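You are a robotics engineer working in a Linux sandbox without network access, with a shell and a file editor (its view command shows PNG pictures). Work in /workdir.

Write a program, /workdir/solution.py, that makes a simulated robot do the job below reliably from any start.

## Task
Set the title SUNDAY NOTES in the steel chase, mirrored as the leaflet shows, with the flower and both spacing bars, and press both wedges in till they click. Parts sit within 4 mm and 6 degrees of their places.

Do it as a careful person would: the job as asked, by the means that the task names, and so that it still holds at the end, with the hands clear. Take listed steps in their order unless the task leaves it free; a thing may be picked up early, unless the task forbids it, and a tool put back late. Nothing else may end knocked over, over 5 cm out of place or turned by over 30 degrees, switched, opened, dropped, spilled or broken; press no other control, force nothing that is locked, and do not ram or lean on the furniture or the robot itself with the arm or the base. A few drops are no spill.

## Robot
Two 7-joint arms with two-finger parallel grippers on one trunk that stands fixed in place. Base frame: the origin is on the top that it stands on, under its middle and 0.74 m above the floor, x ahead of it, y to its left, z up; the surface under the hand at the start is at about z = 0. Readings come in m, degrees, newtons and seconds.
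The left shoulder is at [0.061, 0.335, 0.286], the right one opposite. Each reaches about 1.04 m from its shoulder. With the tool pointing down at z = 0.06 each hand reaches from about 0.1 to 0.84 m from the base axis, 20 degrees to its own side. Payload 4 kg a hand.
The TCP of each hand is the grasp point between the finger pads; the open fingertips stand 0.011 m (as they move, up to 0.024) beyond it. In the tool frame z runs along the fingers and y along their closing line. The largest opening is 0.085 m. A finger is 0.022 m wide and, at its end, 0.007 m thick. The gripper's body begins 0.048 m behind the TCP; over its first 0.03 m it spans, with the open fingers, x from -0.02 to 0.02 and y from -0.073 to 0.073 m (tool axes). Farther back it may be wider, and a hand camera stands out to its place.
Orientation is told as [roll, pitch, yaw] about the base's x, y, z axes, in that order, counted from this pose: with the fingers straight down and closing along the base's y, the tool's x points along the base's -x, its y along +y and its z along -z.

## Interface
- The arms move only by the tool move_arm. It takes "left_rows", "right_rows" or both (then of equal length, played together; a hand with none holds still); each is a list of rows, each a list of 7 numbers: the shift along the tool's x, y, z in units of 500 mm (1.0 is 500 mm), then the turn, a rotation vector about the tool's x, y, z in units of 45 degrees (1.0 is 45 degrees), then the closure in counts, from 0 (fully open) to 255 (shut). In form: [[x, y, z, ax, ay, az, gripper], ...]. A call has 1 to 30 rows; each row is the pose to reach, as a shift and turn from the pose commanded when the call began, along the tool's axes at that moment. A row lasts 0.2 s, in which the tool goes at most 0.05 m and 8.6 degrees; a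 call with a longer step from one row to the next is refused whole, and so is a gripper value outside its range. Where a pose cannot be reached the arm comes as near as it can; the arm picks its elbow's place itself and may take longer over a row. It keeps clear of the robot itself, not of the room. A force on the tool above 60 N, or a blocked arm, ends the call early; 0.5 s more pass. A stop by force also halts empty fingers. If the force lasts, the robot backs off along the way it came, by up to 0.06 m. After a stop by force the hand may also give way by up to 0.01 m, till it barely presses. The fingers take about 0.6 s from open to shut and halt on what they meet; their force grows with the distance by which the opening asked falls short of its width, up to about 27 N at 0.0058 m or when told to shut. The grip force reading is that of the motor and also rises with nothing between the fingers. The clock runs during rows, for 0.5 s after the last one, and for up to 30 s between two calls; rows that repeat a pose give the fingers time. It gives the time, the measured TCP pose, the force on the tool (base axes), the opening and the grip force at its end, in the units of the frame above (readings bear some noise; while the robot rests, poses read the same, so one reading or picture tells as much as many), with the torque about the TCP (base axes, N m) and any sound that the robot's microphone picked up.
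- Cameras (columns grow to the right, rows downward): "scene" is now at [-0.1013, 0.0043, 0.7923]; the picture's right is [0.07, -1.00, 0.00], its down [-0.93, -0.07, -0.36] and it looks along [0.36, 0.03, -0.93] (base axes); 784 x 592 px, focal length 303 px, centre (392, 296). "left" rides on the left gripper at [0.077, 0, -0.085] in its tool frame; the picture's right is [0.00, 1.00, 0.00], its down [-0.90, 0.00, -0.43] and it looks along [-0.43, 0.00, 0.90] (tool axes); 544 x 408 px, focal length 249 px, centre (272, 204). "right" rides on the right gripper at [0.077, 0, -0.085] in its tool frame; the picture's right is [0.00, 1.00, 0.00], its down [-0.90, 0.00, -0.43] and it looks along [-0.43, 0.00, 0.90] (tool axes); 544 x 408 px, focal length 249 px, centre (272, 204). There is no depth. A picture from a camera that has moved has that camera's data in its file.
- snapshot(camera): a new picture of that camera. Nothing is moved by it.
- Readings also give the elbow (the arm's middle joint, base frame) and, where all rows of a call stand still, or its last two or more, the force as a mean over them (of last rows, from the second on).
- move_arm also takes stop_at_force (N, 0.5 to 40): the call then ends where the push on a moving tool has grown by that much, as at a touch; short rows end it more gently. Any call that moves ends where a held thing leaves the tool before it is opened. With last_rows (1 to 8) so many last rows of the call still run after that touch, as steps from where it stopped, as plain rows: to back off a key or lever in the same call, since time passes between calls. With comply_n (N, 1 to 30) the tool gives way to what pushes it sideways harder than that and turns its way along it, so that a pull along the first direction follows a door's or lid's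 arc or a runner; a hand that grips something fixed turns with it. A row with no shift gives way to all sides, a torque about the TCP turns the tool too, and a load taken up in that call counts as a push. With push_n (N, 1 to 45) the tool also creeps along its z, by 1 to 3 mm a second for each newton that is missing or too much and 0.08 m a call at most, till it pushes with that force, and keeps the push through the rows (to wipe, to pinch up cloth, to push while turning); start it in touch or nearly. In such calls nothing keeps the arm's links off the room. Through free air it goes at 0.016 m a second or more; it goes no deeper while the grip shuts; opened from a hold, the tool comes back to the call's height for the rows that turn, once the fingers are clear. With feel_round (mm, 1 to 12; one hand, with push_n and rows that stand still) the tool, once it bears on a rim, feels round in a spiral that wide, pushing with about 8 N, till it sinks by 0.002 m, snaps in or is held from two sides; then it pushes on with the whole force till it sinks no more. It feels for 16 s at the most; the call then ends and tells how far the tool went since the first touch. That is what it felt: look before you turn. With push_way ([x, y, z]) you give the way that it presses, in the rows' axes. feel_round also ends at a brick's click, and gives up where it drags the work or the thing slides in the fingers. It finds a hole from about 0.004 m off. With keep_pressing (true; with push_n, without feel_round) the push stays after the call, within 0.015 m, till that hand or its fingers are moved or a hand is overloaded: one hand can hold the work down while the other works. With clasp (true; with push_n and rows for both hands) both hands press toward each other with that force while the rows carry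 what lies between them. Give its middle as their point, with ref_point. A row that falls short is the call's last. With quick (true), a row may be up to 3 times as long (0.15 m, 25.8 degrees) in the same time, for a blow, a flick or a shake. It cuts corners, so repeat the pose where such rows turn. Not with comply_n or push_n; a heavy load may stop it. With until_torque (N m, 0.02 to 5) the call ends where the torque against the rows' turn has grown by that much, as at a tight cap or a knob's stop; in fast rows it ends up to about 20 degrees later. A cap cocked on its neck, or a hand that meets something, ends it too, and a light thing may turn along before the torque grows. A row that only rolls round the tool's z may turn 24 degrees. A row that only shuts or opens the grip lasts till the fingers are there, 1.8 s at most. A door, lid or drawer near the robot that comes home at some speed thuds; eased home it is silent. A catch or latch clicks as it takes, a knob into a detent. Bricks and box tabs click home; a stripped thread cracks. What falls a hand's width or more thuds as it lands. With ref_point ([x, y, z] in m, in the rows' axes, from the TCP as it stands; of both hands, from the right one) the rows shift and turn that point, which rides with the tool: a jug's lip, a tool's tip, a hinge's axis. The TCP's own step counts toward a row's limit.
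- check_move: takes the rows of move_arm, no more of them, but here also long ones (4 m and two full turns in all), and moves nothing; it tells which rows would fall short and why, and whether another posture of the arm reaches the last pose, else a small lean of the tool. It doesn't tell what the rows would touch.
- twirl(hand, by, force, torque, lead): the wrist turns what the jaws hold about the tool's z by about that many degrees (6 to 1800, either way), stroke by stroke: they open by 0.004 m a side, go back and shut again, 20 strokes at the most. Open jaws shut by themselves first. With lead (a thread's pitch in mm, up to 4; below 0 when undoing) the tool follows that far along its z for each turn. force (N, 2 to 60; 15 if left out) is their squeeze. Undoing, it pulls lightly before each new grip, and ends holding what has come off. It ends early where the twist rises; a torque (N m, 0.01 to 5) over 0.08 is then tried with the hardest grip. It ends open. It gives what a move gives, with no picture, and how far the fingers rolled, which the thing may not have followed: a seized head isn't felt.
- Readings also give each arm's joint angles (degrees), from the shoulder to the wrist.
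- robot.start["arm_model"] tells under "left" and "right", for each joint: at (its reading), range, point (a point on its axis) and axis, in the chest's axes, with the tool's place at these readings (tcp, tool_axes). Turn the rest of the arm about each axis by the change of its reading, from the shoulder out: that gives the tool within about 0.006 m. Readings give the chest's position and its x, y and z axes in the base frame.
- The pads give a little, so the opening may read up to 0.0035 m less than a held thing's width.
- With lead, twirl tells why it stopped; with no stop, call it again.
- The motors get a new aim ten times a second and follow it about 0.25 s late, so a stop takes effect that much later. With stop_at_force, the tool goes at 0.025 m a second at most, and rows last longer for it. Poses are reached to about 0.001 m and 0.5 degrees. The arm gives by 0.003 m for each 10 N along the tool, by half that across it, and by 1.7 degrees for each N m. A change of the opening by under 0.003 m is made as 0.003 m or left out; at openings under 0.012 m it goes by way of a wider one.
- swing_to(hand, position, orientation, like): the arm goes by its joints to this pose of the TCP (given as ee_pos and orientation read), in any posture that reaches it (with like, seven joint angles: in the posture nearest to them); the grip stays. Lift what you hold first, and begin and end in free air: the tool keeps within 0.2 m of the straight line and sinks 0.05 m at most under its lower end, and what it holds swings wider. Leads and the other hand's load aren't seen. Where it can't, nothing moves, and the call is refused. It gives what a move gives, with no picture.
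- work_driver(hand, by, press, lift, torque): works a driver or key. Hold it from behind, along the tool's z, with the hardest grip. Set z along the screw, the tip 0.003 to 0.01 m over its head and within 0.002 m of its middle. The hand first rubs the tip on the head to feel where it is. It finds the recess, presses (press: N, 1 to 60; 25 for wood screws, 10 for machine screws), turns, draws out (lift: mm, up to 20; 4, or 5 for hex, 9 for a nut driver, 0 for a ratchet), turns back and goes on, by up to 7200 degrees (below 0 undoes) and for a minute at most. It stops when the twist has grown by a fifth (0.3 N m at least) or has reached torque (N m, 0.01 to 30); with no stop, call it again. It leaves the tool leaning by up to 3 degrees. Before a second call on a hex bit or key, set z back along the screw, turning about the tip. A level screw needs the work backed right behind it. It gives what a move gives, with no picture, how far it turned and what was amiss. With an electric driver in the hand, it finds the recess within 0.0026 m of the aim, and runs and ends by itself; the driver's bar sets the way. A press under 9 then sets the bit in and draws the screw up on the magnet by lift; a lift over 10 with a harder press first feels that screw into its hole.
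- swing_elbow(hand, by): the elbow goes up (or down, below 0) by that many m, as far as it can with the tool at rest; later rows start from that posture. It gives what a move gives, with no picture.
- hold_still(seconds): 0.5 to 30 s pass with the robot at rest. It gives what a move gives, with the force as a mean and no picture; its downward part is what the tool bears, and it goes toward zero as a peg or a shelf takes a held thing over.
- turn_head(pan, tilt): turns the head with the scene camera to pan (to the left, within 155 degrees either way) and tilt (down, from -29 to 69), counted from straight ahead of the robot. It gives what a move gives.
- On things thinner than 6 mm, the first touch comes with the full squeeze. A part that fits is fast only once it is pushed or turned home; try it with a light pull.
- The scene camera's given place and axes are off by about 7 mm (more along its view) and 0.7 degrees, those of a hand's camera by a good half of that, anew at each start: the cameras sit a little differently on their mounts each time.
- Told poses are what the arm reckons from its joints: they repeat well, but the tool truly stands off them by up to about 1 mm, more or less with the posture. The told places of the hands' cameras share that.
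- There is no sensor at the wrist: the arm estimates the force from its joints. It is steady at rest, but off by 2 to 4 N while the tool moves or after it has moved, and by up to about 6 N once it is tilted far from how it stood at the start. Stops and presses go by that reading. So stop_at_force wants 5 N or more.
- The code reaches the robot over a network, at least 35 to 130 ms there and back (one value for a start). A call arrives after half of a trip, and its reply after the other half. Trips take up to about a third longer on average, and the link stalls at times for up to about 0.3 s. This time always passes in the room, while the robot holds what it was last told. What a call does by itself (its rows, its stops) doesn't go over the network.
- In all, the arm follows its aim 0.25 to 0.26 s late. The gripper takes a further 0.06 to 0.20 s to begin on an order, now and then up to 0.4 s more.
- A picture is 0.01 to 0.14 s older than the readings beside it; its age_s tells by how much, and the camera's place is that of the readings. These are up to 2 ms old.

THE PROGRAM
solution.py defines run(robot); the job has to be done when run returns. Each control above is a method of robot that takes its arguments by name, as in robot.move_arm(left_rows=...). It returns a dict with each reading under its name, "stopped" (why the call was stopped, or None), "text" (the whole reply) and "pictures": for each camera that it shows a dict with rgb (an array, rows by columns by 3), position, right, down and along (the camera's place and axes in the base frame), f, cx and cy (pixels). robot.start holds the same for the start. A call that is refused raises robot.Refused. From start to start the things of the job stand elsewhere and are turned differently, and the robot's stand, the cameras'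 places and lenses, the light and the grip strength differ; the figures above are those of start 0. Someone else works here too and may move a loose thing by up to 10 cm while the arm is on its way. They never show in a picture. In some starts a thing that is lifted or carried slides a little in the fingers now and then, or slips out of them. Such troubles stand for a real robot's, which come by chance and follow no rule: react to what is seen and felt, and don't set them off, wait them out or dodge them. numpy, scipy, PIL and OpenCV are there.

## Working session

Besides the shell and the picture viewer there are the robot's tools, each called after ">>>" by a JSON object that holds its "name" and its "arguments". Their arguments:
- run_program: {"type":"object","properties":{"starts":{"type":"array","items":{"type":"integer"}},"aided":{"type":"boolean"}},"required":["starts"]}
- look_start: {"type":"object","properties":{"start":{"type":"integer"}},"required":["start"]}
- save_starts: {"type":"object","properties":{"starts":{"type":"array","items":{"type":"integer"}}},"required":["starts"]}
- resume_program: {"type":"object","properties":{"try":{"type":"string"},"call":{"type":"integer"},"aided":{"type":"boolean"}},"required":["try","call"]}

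Start 0 reads:
time_s: 0.0
left_ee_pos: [0.4441, 0.1223, 0.2786]
left_orientation: [0.1, -0.1, 0.0]
left_force: [0.0, 0.0, 0.0]
left_torque: [0.0, 0.0, 0.0]
left_grip_width: 0.0853
left_gripper_force: 0.1
left_joint angles: [7.0, 22.0, -30.7, 87.8, 11.6, 73.3, 140.8]
left_elbow: [0.2139, 0.3169, 0.6769]
right_ee_pos: [0.4701, -0.2733, 0.3254]
right_orientation: [0.0, 0.0, 0.0]
right_force: [0.0, 0.0, 0.0]
right_torque: [0.0, 0.0, 0.0]
right_grip_width: 0.0853
right_gripper_force: 0.1
right_joint angles: [-38.2, 33.3, -78.7, 84.7, 32.6, 88.3, 140.5]
right_elbow: [0.231, -0.478, 0.6408]
chest position: [-0.0001, -0.0001, 0.2858]
chest axes: [[1.0, 0.0004, 0.0], [-0.0004, 1.0, 0.0], [0.0, 0.0, 1.0]]
head pan, tilt: [4.2, 68.8]
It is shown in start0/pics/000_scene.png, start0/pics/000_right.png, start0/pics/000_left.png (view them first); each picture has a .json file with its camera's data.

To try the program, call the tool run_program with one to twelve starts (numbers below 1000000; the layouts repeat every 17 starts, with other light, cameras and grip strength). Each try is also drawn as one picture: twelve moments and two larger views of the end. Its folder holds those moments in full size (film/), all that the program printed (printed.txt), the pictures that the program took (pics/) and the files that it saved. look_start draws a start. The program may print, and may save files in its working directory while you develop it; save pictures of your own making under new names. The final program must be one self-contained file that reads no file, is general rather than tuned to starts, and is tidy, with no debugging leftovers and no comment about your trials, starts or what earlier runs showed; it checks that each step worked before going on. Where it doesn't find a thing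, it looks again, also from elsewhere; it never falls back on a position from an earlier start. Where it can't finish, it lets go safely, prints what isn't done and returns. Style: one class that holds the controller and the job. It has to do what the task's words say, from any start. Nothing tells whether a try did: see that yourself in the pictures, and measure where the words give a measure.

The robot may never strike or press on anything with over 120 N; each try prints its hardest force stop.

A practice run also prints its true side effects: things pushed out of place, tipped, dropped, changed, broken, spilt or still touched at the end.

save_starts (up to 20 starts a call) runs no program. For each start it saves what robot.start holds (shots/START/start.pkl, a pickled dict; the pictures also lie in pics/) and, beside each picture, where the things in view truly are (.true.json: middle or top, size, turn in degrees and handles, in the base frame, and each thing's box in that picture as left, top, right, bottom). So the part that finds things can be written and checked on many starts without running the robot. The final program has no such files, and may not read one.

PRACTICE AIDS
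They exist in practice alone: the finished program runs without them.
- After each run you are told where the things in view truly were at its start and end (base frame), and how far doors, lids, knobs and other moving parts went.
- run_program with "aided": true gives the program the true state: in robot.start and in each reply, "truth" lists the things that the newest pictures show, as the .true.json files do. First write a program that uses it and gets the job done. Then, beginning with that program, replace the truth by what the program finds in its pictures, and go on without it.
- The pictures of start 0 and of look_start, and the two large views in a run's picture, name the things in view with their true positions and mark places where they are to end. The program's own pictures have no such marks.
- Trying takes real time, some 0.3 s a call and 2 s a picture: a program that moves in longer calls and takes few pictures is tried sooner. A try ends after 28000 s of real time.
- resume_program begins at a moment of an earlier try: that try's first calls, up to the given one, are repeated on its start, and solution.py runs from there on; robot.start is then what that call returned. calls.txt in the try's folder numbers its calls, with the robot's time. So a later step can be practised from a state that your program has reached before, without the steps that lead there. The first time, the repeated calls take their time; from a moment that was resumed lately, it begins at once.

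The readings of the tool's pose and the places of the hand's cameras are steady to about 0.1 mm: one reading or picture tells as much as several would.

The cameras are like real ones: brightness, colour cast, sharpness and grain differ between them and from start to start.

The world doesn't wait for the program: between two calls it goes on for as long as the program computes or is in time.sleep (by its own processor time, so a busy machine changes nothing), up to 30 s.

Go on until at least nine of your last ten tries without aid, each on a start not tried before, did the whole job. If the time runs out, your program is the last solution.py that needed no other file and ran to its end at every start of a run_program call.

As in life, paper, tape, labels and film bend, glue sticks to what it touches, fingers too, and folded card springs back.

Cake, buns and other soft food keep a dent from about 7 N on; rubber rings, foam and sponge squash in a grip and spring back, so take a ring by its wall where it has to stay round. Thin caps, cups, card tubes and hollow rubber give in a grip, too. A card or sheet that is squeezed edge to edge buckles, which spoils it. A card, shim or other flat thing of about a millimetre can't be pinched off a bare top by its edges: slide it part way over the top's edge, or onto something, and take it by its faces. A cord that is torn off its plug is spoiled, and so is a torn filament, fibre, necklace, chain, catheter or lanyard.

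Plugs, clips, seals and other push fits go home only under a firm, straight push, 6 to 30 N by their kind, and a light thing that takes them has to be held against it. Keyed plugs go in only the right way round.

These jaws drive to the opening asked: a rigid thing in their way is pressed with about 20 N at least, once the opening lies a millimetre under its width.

```bash
cd /workdir; ls -laR . | head -50; cat start0/pics/*.json; nproc; free -g; python3 -c "import numpy, scipy, cv2, PIL; print(numpy.__version__, scipy.__version__, cv2.__version__, PIL.__version__)"
```

```text
.:
total 16
drwxr-xr-x  4 agent agent 4096 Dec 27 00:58 .
drwxr-xr-x 22 root  root  4096 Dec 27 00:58 ..
drwxr-xr-x  2 agent agent 4096 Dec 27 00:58 pics
drwxr-xr-x  3 agent agent 4096 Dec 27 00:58 start0

./pics:
total 8
drwxr-xr-x 2 agent agent 4096 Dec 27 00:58 .
drwxr-xr-x 4 agent agent 4096 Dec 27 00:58 ..

./start0:
total 12
drwxr-xr-x 3 agent agent 4096 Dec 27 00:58 .
drwxr-xr-x 4 agent agent 4096 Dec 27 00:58 ..
drwxr-xr-x 2 agent agent 4096 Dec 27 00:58 pics

./start0/pics:
total 1356
drwxr-xr-x 2 agent agent   4096 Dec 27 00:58 .
drwxr-xr-x 3 agent agent   4096 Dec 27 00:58 ..
-rw-r--r-- 1 agent agent    194 Jan  1  1970 000_left.json
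-rw-r--r-- 1 agent agent 332315 Jan  1  1970 000_left.png
-rw-r--r-- 1 agent agent    198 Jan  1  1970 000_right.json
-rw-r--r-- 1 agent agent 313576 Jan  1  1970 000_right.png
-rw-r--r-- 1 agent agent    198 Jan  1  1970 000_scene.json
-rw-r--r-- 1 agent agent 714823 Jan  1  1970 000_scene.png
{"position": [0.3667, 0.1212, 0.3638], "right": [-0.0008, 1.0, 0.0008], "down": [0.9022, 0.0003, 0.4314], "along": [0.4314, 0.001, -0.9022], "f": 249.1, "cx": 272.0, "cy": 204.0, "age_s": 0.078}{"position": [0.3934, -0.2728, 0.4102], "right": [-0.0004, 1.0, -0.0008], "down": [0.9027, 0.0007, 0.4304], "along": [0.4304, -0.0005, -0.9027], "f": 249.1, "cx": 272.0, "cy": 204.0, "age_s": 0.084}{"position": [-0.1013, 0.0043, 0.7923], "right": [0.0736, -0.9973, 0.0], "down": [-0.9295, -0.0686, -0.3624], "along": [0.3614, 0.0267, -0.932], "f": 302.7, "cx": 392.0, "cy": 296.0, "age_s": 0.094}2
               total        used        free      shared  buff/cache   available
Mem:               3           0           3           0           0           3
Swap:              0           0           0
2.3.5 1.16.1 4.12.0 12.3.0
```

View /workdir/start0/pics/000_scene.png

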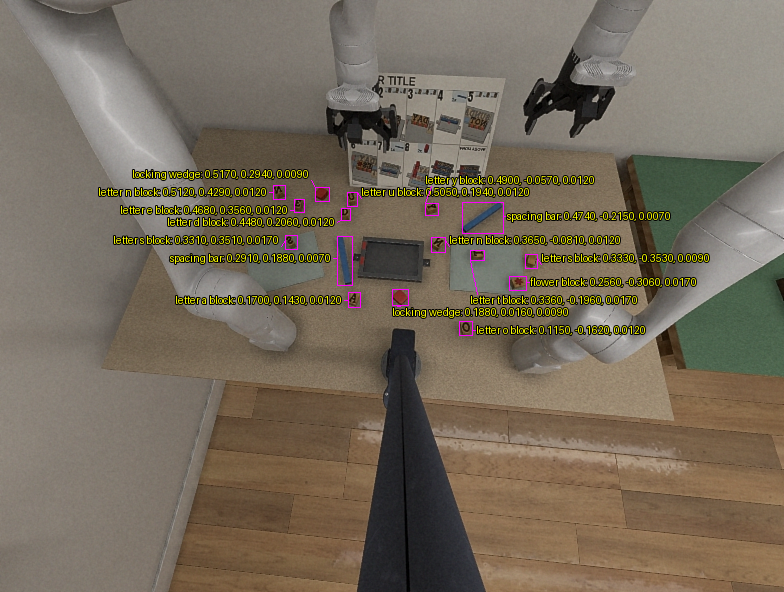

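View /workdir/start0/pics/000_right.png

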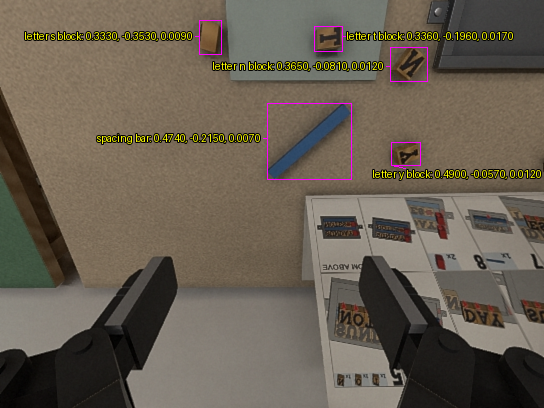

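View /workdir/start0/pics/000_left.png

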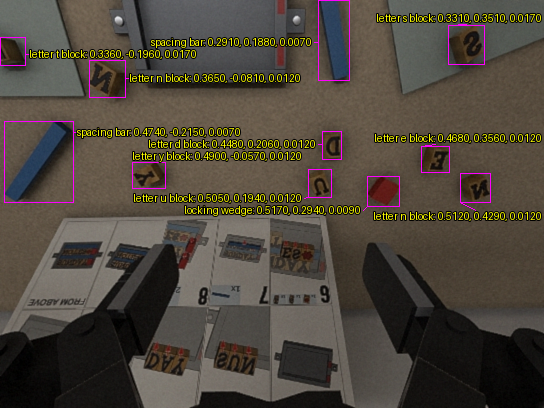

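>>> {"name": "save_starts", "arguments": {"starts": [0,1,2,3,4,5,6,7,8,9,10,11,12,13,14,15,16]}}

```text
shots/0: start.pkl, pics/000_scene.true.json, pics/000_right.true.json, pics/000_left.true.json
shots/1: start.pkl, pics/000_scene.true.json, pics/000_right.true.json, pics/000_left.true.json
shots/2: start.pkl, pics/000_scene.true.json, pics/000_right.true.json, pics/000_left.true.json
shots/3: start.pkl, pics/000_scene.true.json, pics/000_right.true.json, pics/000_left.true.json
shots/4: start.pkl, pics/000_scene.true.json, pics/000_right.true.json, pics/000_left.true.json
shots/5: start.pkl, pics/000_scene.true.json, pics/000_right.true.json, pics/000_left.true.json
shots/6: start.pkl, pics/000_scene.true.json, pics/000_right.true.json, pics/000_left.true.json
shots/7: start.pkl, pics/000_scene.true.json, pics/000_right.true.json, pics/000_left.true.json
shots/8: start.pkl, pics/000_scene.true.json, pics/000_right.true.json, pics/000_left.true.json
shots/9: start.pkl, pics/000_scene.true.json, pics/000_right.true.json, pics/000_left.true.json
shots/10: start.pkl, pics/000_scene.true.json, pics/000_right.true.json, pics/000_left.true.json
shots/11: start.pkl, pics/000_scene.true.json, pics/000_right.true.json, pics/000_left.true.json
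shots/12: start.pkl, pics/000_scene.true.json, pics/000_right.true.json, pics/000_left.true.json
shots/13: start.pkl, pics/000_scene.true.json, pics/000_right.true.json, pics/000_left.true.json
shots/14: start.pkl, pics/000_scene.true.json, pics/000_right.true.json, pics/000_left.true.json
shots/15: start.pkl, pics/000_scene.true.json, pics/000_right.true.json, pics/000_left.true.json
shots/16: start.pkl, pics/000_scene.true.json, pics/000_right.true.json, pics/000_left.true.json
```

```bash
cd /workdir; ls -la shots/0 shots/0/pics; cat shots/0/pics/000_scene.true.json; python3 -c "
import pickle
s=pickle.load(open('shots/0/start.pkl','rb'))
for k,v in s.items():
    if k=='pictures':
        for c,p in v.items(): print(c,{a:(b if a!='rgb' else b.shape) for a,b in p.items()})
    else: print(k,':',v)
"
```

```text
shots/0:
total 2680
drwxr-xr-x  3 agent agent    4096 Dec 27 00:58 .
drwxr-xr-x 19 agent agent    4096 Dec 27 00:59 ..
drwxr-xr-x  2 agent agent    4096 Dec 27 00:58 pics
-rw-r--r--  1 agent agent 2728796 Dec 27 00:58 start.pkl

shots/0/pics:
total 1380
drwxr-xr-x 2 agent agent   4096 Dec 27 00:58 .
drwxr-xr-x 3 agent agent   4096 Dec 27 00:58 ..
-rw-r--r-- 1 agent agent    194 Jan  1  1970 000_left.json
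-rw-r--r-- 1 agent agent 329189 Jan  1  1970 000_left.png
-rw-r--r-- 1 agent agent   2650 Jan  1  1970 000_left.true.json
-rw-r--r-- 1 agent agent    198 Jan  1  1970 000_right.json
-rw-r--r-- 1 agent agent 316236 Jan  1  1970 000_right.png
-rw-r--r-- 1 agent agent   2486 Jan  1  1970 000_right.true.json
-rw-r--r-- 1 agent agent    198 Jan  1  1970 000_scene.json
-rw-r--r-- 1 agent agent 727002 Jan  1  1970 000_scene.png
-rw-r--r-- 1 agent agent   2811 Jan  1  1970 000_scene.true.json
{"time_s": 0.0, "things": [{"name": "letter s block", "centre": [0.333, -0.353, 0.009], "size": [0.019, 0.032, 0.023], "yaw": 76.0, "tilt": 90, "foot_top_z": [0.0, 0.019], "box": [525, 254, 537, 268]}, {"name": "letter u block", "centre": [0.505, 0.194, 0.012], "size": [0.023, 0.032, 0.023], "yaw": -69.0, "tilt": 0, "foot_top_z": [0.0, 0.023], "box": [347, 192, 357, 206]}, {"name": "letter n block", "centre": [0.365, -0.081, 0.012], "size": [0.025, 0.032, 0.023], "yaw": -123.0, "tilt": 0, "foot_top_z": [0.0, 0.023], "box": [431, 237, 445, 252]}, {"name": "letter d block", "centre": [0.448, 0.206, 0.012], "size": [0.022, 0.032, 0.023], "yaw": 96.0, "tilt": 0, "foot_top_z": [0.0, 0.023], "box": [341, 208, 350, 220]}, {"name": "letter a block", "centre": [0.17, 0.143, 0.012], "size": [0.023, 0.032, 0.023], "yaw": -103.0, "tilt": 0, "foot_top_z": [0.0, 0.023], "box": [348, 292, 360, 307]}, {"name": "letter y block", "centre": [0.49, -0.057, 0.012], "size": [0.023, 0.032, 0.023], "yaw": -158.0, "tilt": 0, "foot_top_z": [0.0, 0.023], "box": [425, 203, 438, 215]}, {"name": "spacing bar", "centre": [0.291, 0.188, 0.007], "size": [0.153, 0.018, 0.014], "yaw": -163.0, "tilt": 0, "foot_top_z": [0.0, 0.014], "box": [337, 236, 352, 285]}, {"name": "letter n block", "centre": [0.512, 0.429, 0.012], "size":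 [0.025, 0.032, 0.023], "yaw": 119.0, "tilt": 0, "foot_top_z": [0.0, 0.023], "box": [273, 185, 285, 199]}, {"name": "letter o block", "centre": [0.115, -0.162, 0.012], "size": [0.023, 0.032, 0.023], "yaw": 104.0, "tilt": 0, "foot_top_z": [0.0, 0.023], "box": [459, 321, 472, 335]}, {"name": "letter t block", "centre": [0.336, -0.196, 0.017], "size": [0.022, 0.032, 0.023], "yaw": 7.0, "tilt": 0, "foot_top_z": [0.005, 0.028], "box": [470, 250, 484, 260]}, {"name": "letter e block", "centre": [0.468, 0.356, 0.012], "size": [0.02, 0.032, 0.023], "yaw": 88.0, "tilt": 0, "foot_top_z": [0.0, 0.023], "box": [294, 199, 304, 212]}, {"name": "letter s block", "centre": [0.331, 0.351, 0.017], "size": [0.019, 0.032, 0.023], "yaw": -56.0, "tilt": 0, "foot_top_z": [0.005, 0.028], "box": [285, 235, 297, 249]}, {"name": "flower block", "centre": [0.256, -0.306, 0.017], "size": [0.026, 0.032, 0.023], "yaw": 19.0, "tilt": 0, "foot_top_z": [0.005, 0.028], "box": [509, 276, 526, 290]}, {"name": "spacing bar", "centre": [0.474, -0.215, 0.007], "size": [0.153, 0.018, 0.014], "yaw": 132.0, "tilt": 0, "foot_top_z": [0.0, 0.014], "box": [462, 202, 503, 233]}, {"name": "locking wedge", "centre": [0.188, 0.016, 0.009], "size": [0.018, 0.03, 0.034], "yaw": -130.0, "tilt": 90, "foot_top_z": [0.0, 0.018], "box": [392, 289, 408, 305]}, {"name": "locking wedge", "centre": [0.517, 0.294, 0.009], "size": [0.018, 0.03, 0.034], "yaw": 154.0, "tilt": 90, "foot_top_z": [0.0, 0.018], "box": [315, 187, 329, 201]}]}stopped : None
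text : time_s: 0.0
left_ee_pos: [0.4441, 0.1223, 0.2786]
left_orientation: [0.1, -0.1, 0.0]
left_force: [0.0, 0.0, 0.0]
left_torque: [0.0, 0.0, 0.0]
left_grip_width: 0.0853
left_gripper_force: 0.1
left_joint angles: [7.0, 22.0, -30.7, 87.8, 11.6, 73.3, 140.8]
left_elbow: [0.2139, 0.3169, 0.6769]
right_ee_pos: [0.4701, -0.2733, 0.3254]
right_orientation: [0.0, 0.0, 0.0]
right_force: [0.0, 0.0, 0.0]
right_torque: [0.0, 0.0, 0.0]
right_grip_width: 0.0853
right_gripper_force: 0.1
right_joint angles: [-38.2, 33.3, -78.7, 84.7, 32.6, 88.3, 140.5]
right_elbow: [0.231, -0.478, 0.6408]
chest position: [-0.0001, -0.0001, 0.2858]
chest axes: [[1.0, 0.0004, 0.0], [-0.0004, 1.0, 0.0], [0.0, 0.0, 1.0]]
head pan, tilt: [4.2, 68.8]
time_s : 0.0
left_ee_pos : [0.4441, 0.1223, 0.2786]
left_orientation : [0.1, -0.1, 0.0]
left_force : [0.0, 0.0, 0.0]
left_torque : [0.0, 0.0, 0.0]
left_grip_width : 0.0853
left_gripper_force : 0.1
left_joint angles : [7.0, 22.0, -30.7, 87.8, 11.6, 73.3, 140.8]
left_elbow : [0.2139, 0.3169, 0.6769]
right_ee_pos : [0.4701, -0.2733, 0.3254]
right_orientation : [0.0, 0.0, 0.0]
right_force : [0.0, 0.0, 0.0]
right_torque : [0.0, 0.0, 0.0]
right_grip_width : 0.0853
right_gripper_force : 0.1
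right_joint angles : [-38.2, 33.3, -78.7, 84.7, 32.6, 88.3, 140.5]
right_elbow : [0.231, -0.478, 0.6408]
chest position : [-0.0001, -0.0001, 0.2858]
chest axes : [[1.0, 0.0004, 0.0], [-0.0004, 1.0, 0.0], [0.0, 0.0, 1.0]]
head pan, tilt : [4.2, 68.8]
scene {'position': array([-0.1013,  0.0043,  0.7923]), 'right': array([ 0.0736, -0.9973,  0.    ]), 'down': array([-0.9295, -0.0686, -0.3624]), 'along': array([ 0.3614,  0.0267, -0.932 ]), 'f': 302.7, 'cx': 392.0, 'cy': 296.0, 'age_s': 0.094, 'rgb': (592, 784, 3)}
right {'position': array([ 0.3934, -0.2728,  0.4102]), 'right': array([-4.e-04,  1.e+00, -8.e-04]), 'down': array([9.027e-01, 7.000e-04, 4.304e-01]), 'along': array([ 4.304e-01, -5.000e-04, -9.027e-01]), 'f': 249.1, 'cx': 272.0, 'cy': 204.0, 'age_s': 0.084, 'rgb': (408, 544, 3)}
left {'position': array([0.3667, 0.1212, 0.3638]), 'right': array([-8.e-04,  1.e+00,  8.e-04]), 'down': array([9.022e-01, 3.000e-04, 4.314e-01]), 'along': array([ 0.4314,  0.001 , -0.9022]), 'f': 249.1, 'cx': 272.0, 'cy': 204.0, 'age_s': 0.078, 'rgb': (408, 544, 3)}
arm_model : {'left': {'at': [7.04, 22.0, -30.67, 87.84, 11.6, 73.31, 140.82], 'range': [[-175.0, 175.0], [-126.0, 126.0], [-175.0, 175.0], [2.0, 145.0], [-175.0, 175.0], [-117.0, 117.0], [-175.0, 175.0]], 'point': [[0.06, 0.33, -0.1283], [0.0607, 0.3353, 0.0], [0.1397, 0.332, 0.1951], [0.2142, 0.3173, 0.3914], [0.3653, 0.1861, 0.3328], [0.4439, 0.1218, 0.3024], [0.444, 0.1219, 0.1349]], 'axis': [[0.0, 0.0, -1.0], [0.1225, 0.9925, 0.0], [0.3718, -0.0459, 0.9272], [0.5747, 0.7957, -0.1911], [0.7425, -0.6052, -0.287], [0.6322, 0.7748, 0.0017], [0.0012, 0.0012, -1.0]], 'slides': [False, False, False, False, False, False, False], 'tcp': [0.4441, 0.122, -0.0071], 'tool_axes': [[-1.0, 0.0005, -0.0012], [0.0005, 1.0, 0.0012], [0.0012, 0.0012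, -1.0]]}, 'right': {'at': [-38.17, 33.3, -78.67, 84.72, 32.56, 88.27, 140.48], 'range': [[-175.0, 175.0], [-126.0, 126.0], [-175.0, 175.0], [2.0, 145.0], [-175.0, 175.0], [-117.0, 117.0], [-175.0, 175.0]], 'point': [[0.06, -0.33, -0.1283], [0.0567, -0.3342, 0.0], [0.1435, -0.4106, 0.1759], [0.231, -0.4778, 0.3551], [0.3885, -0.3411, 0.3522], [0.4702, -0.2737, 0.349], [0.47, -0.2736, 0.1815]], 'axis': [[0.0, 0.0, 1.0], [0.618, 0.7862, 0.0], [-0.4316, 0.3393, -0.8358], [-0.5229, 0.6609, 0.5383], [-0.7717, -0.6353, 0.0305], [-0.6356, 0.772, 0.0004], [0.0005, -0.0002, 1.0]], 'slides': [False, False, False, False, False, False, False], 'tcp': [0.4699, -0.2735, 0.0395], 'tool_axes': [[-1.0, 0.0011, 0.0005], [0.0011, 1.0, 0.0002], [-0.0005, 0.0002, -1.0]]}}
```

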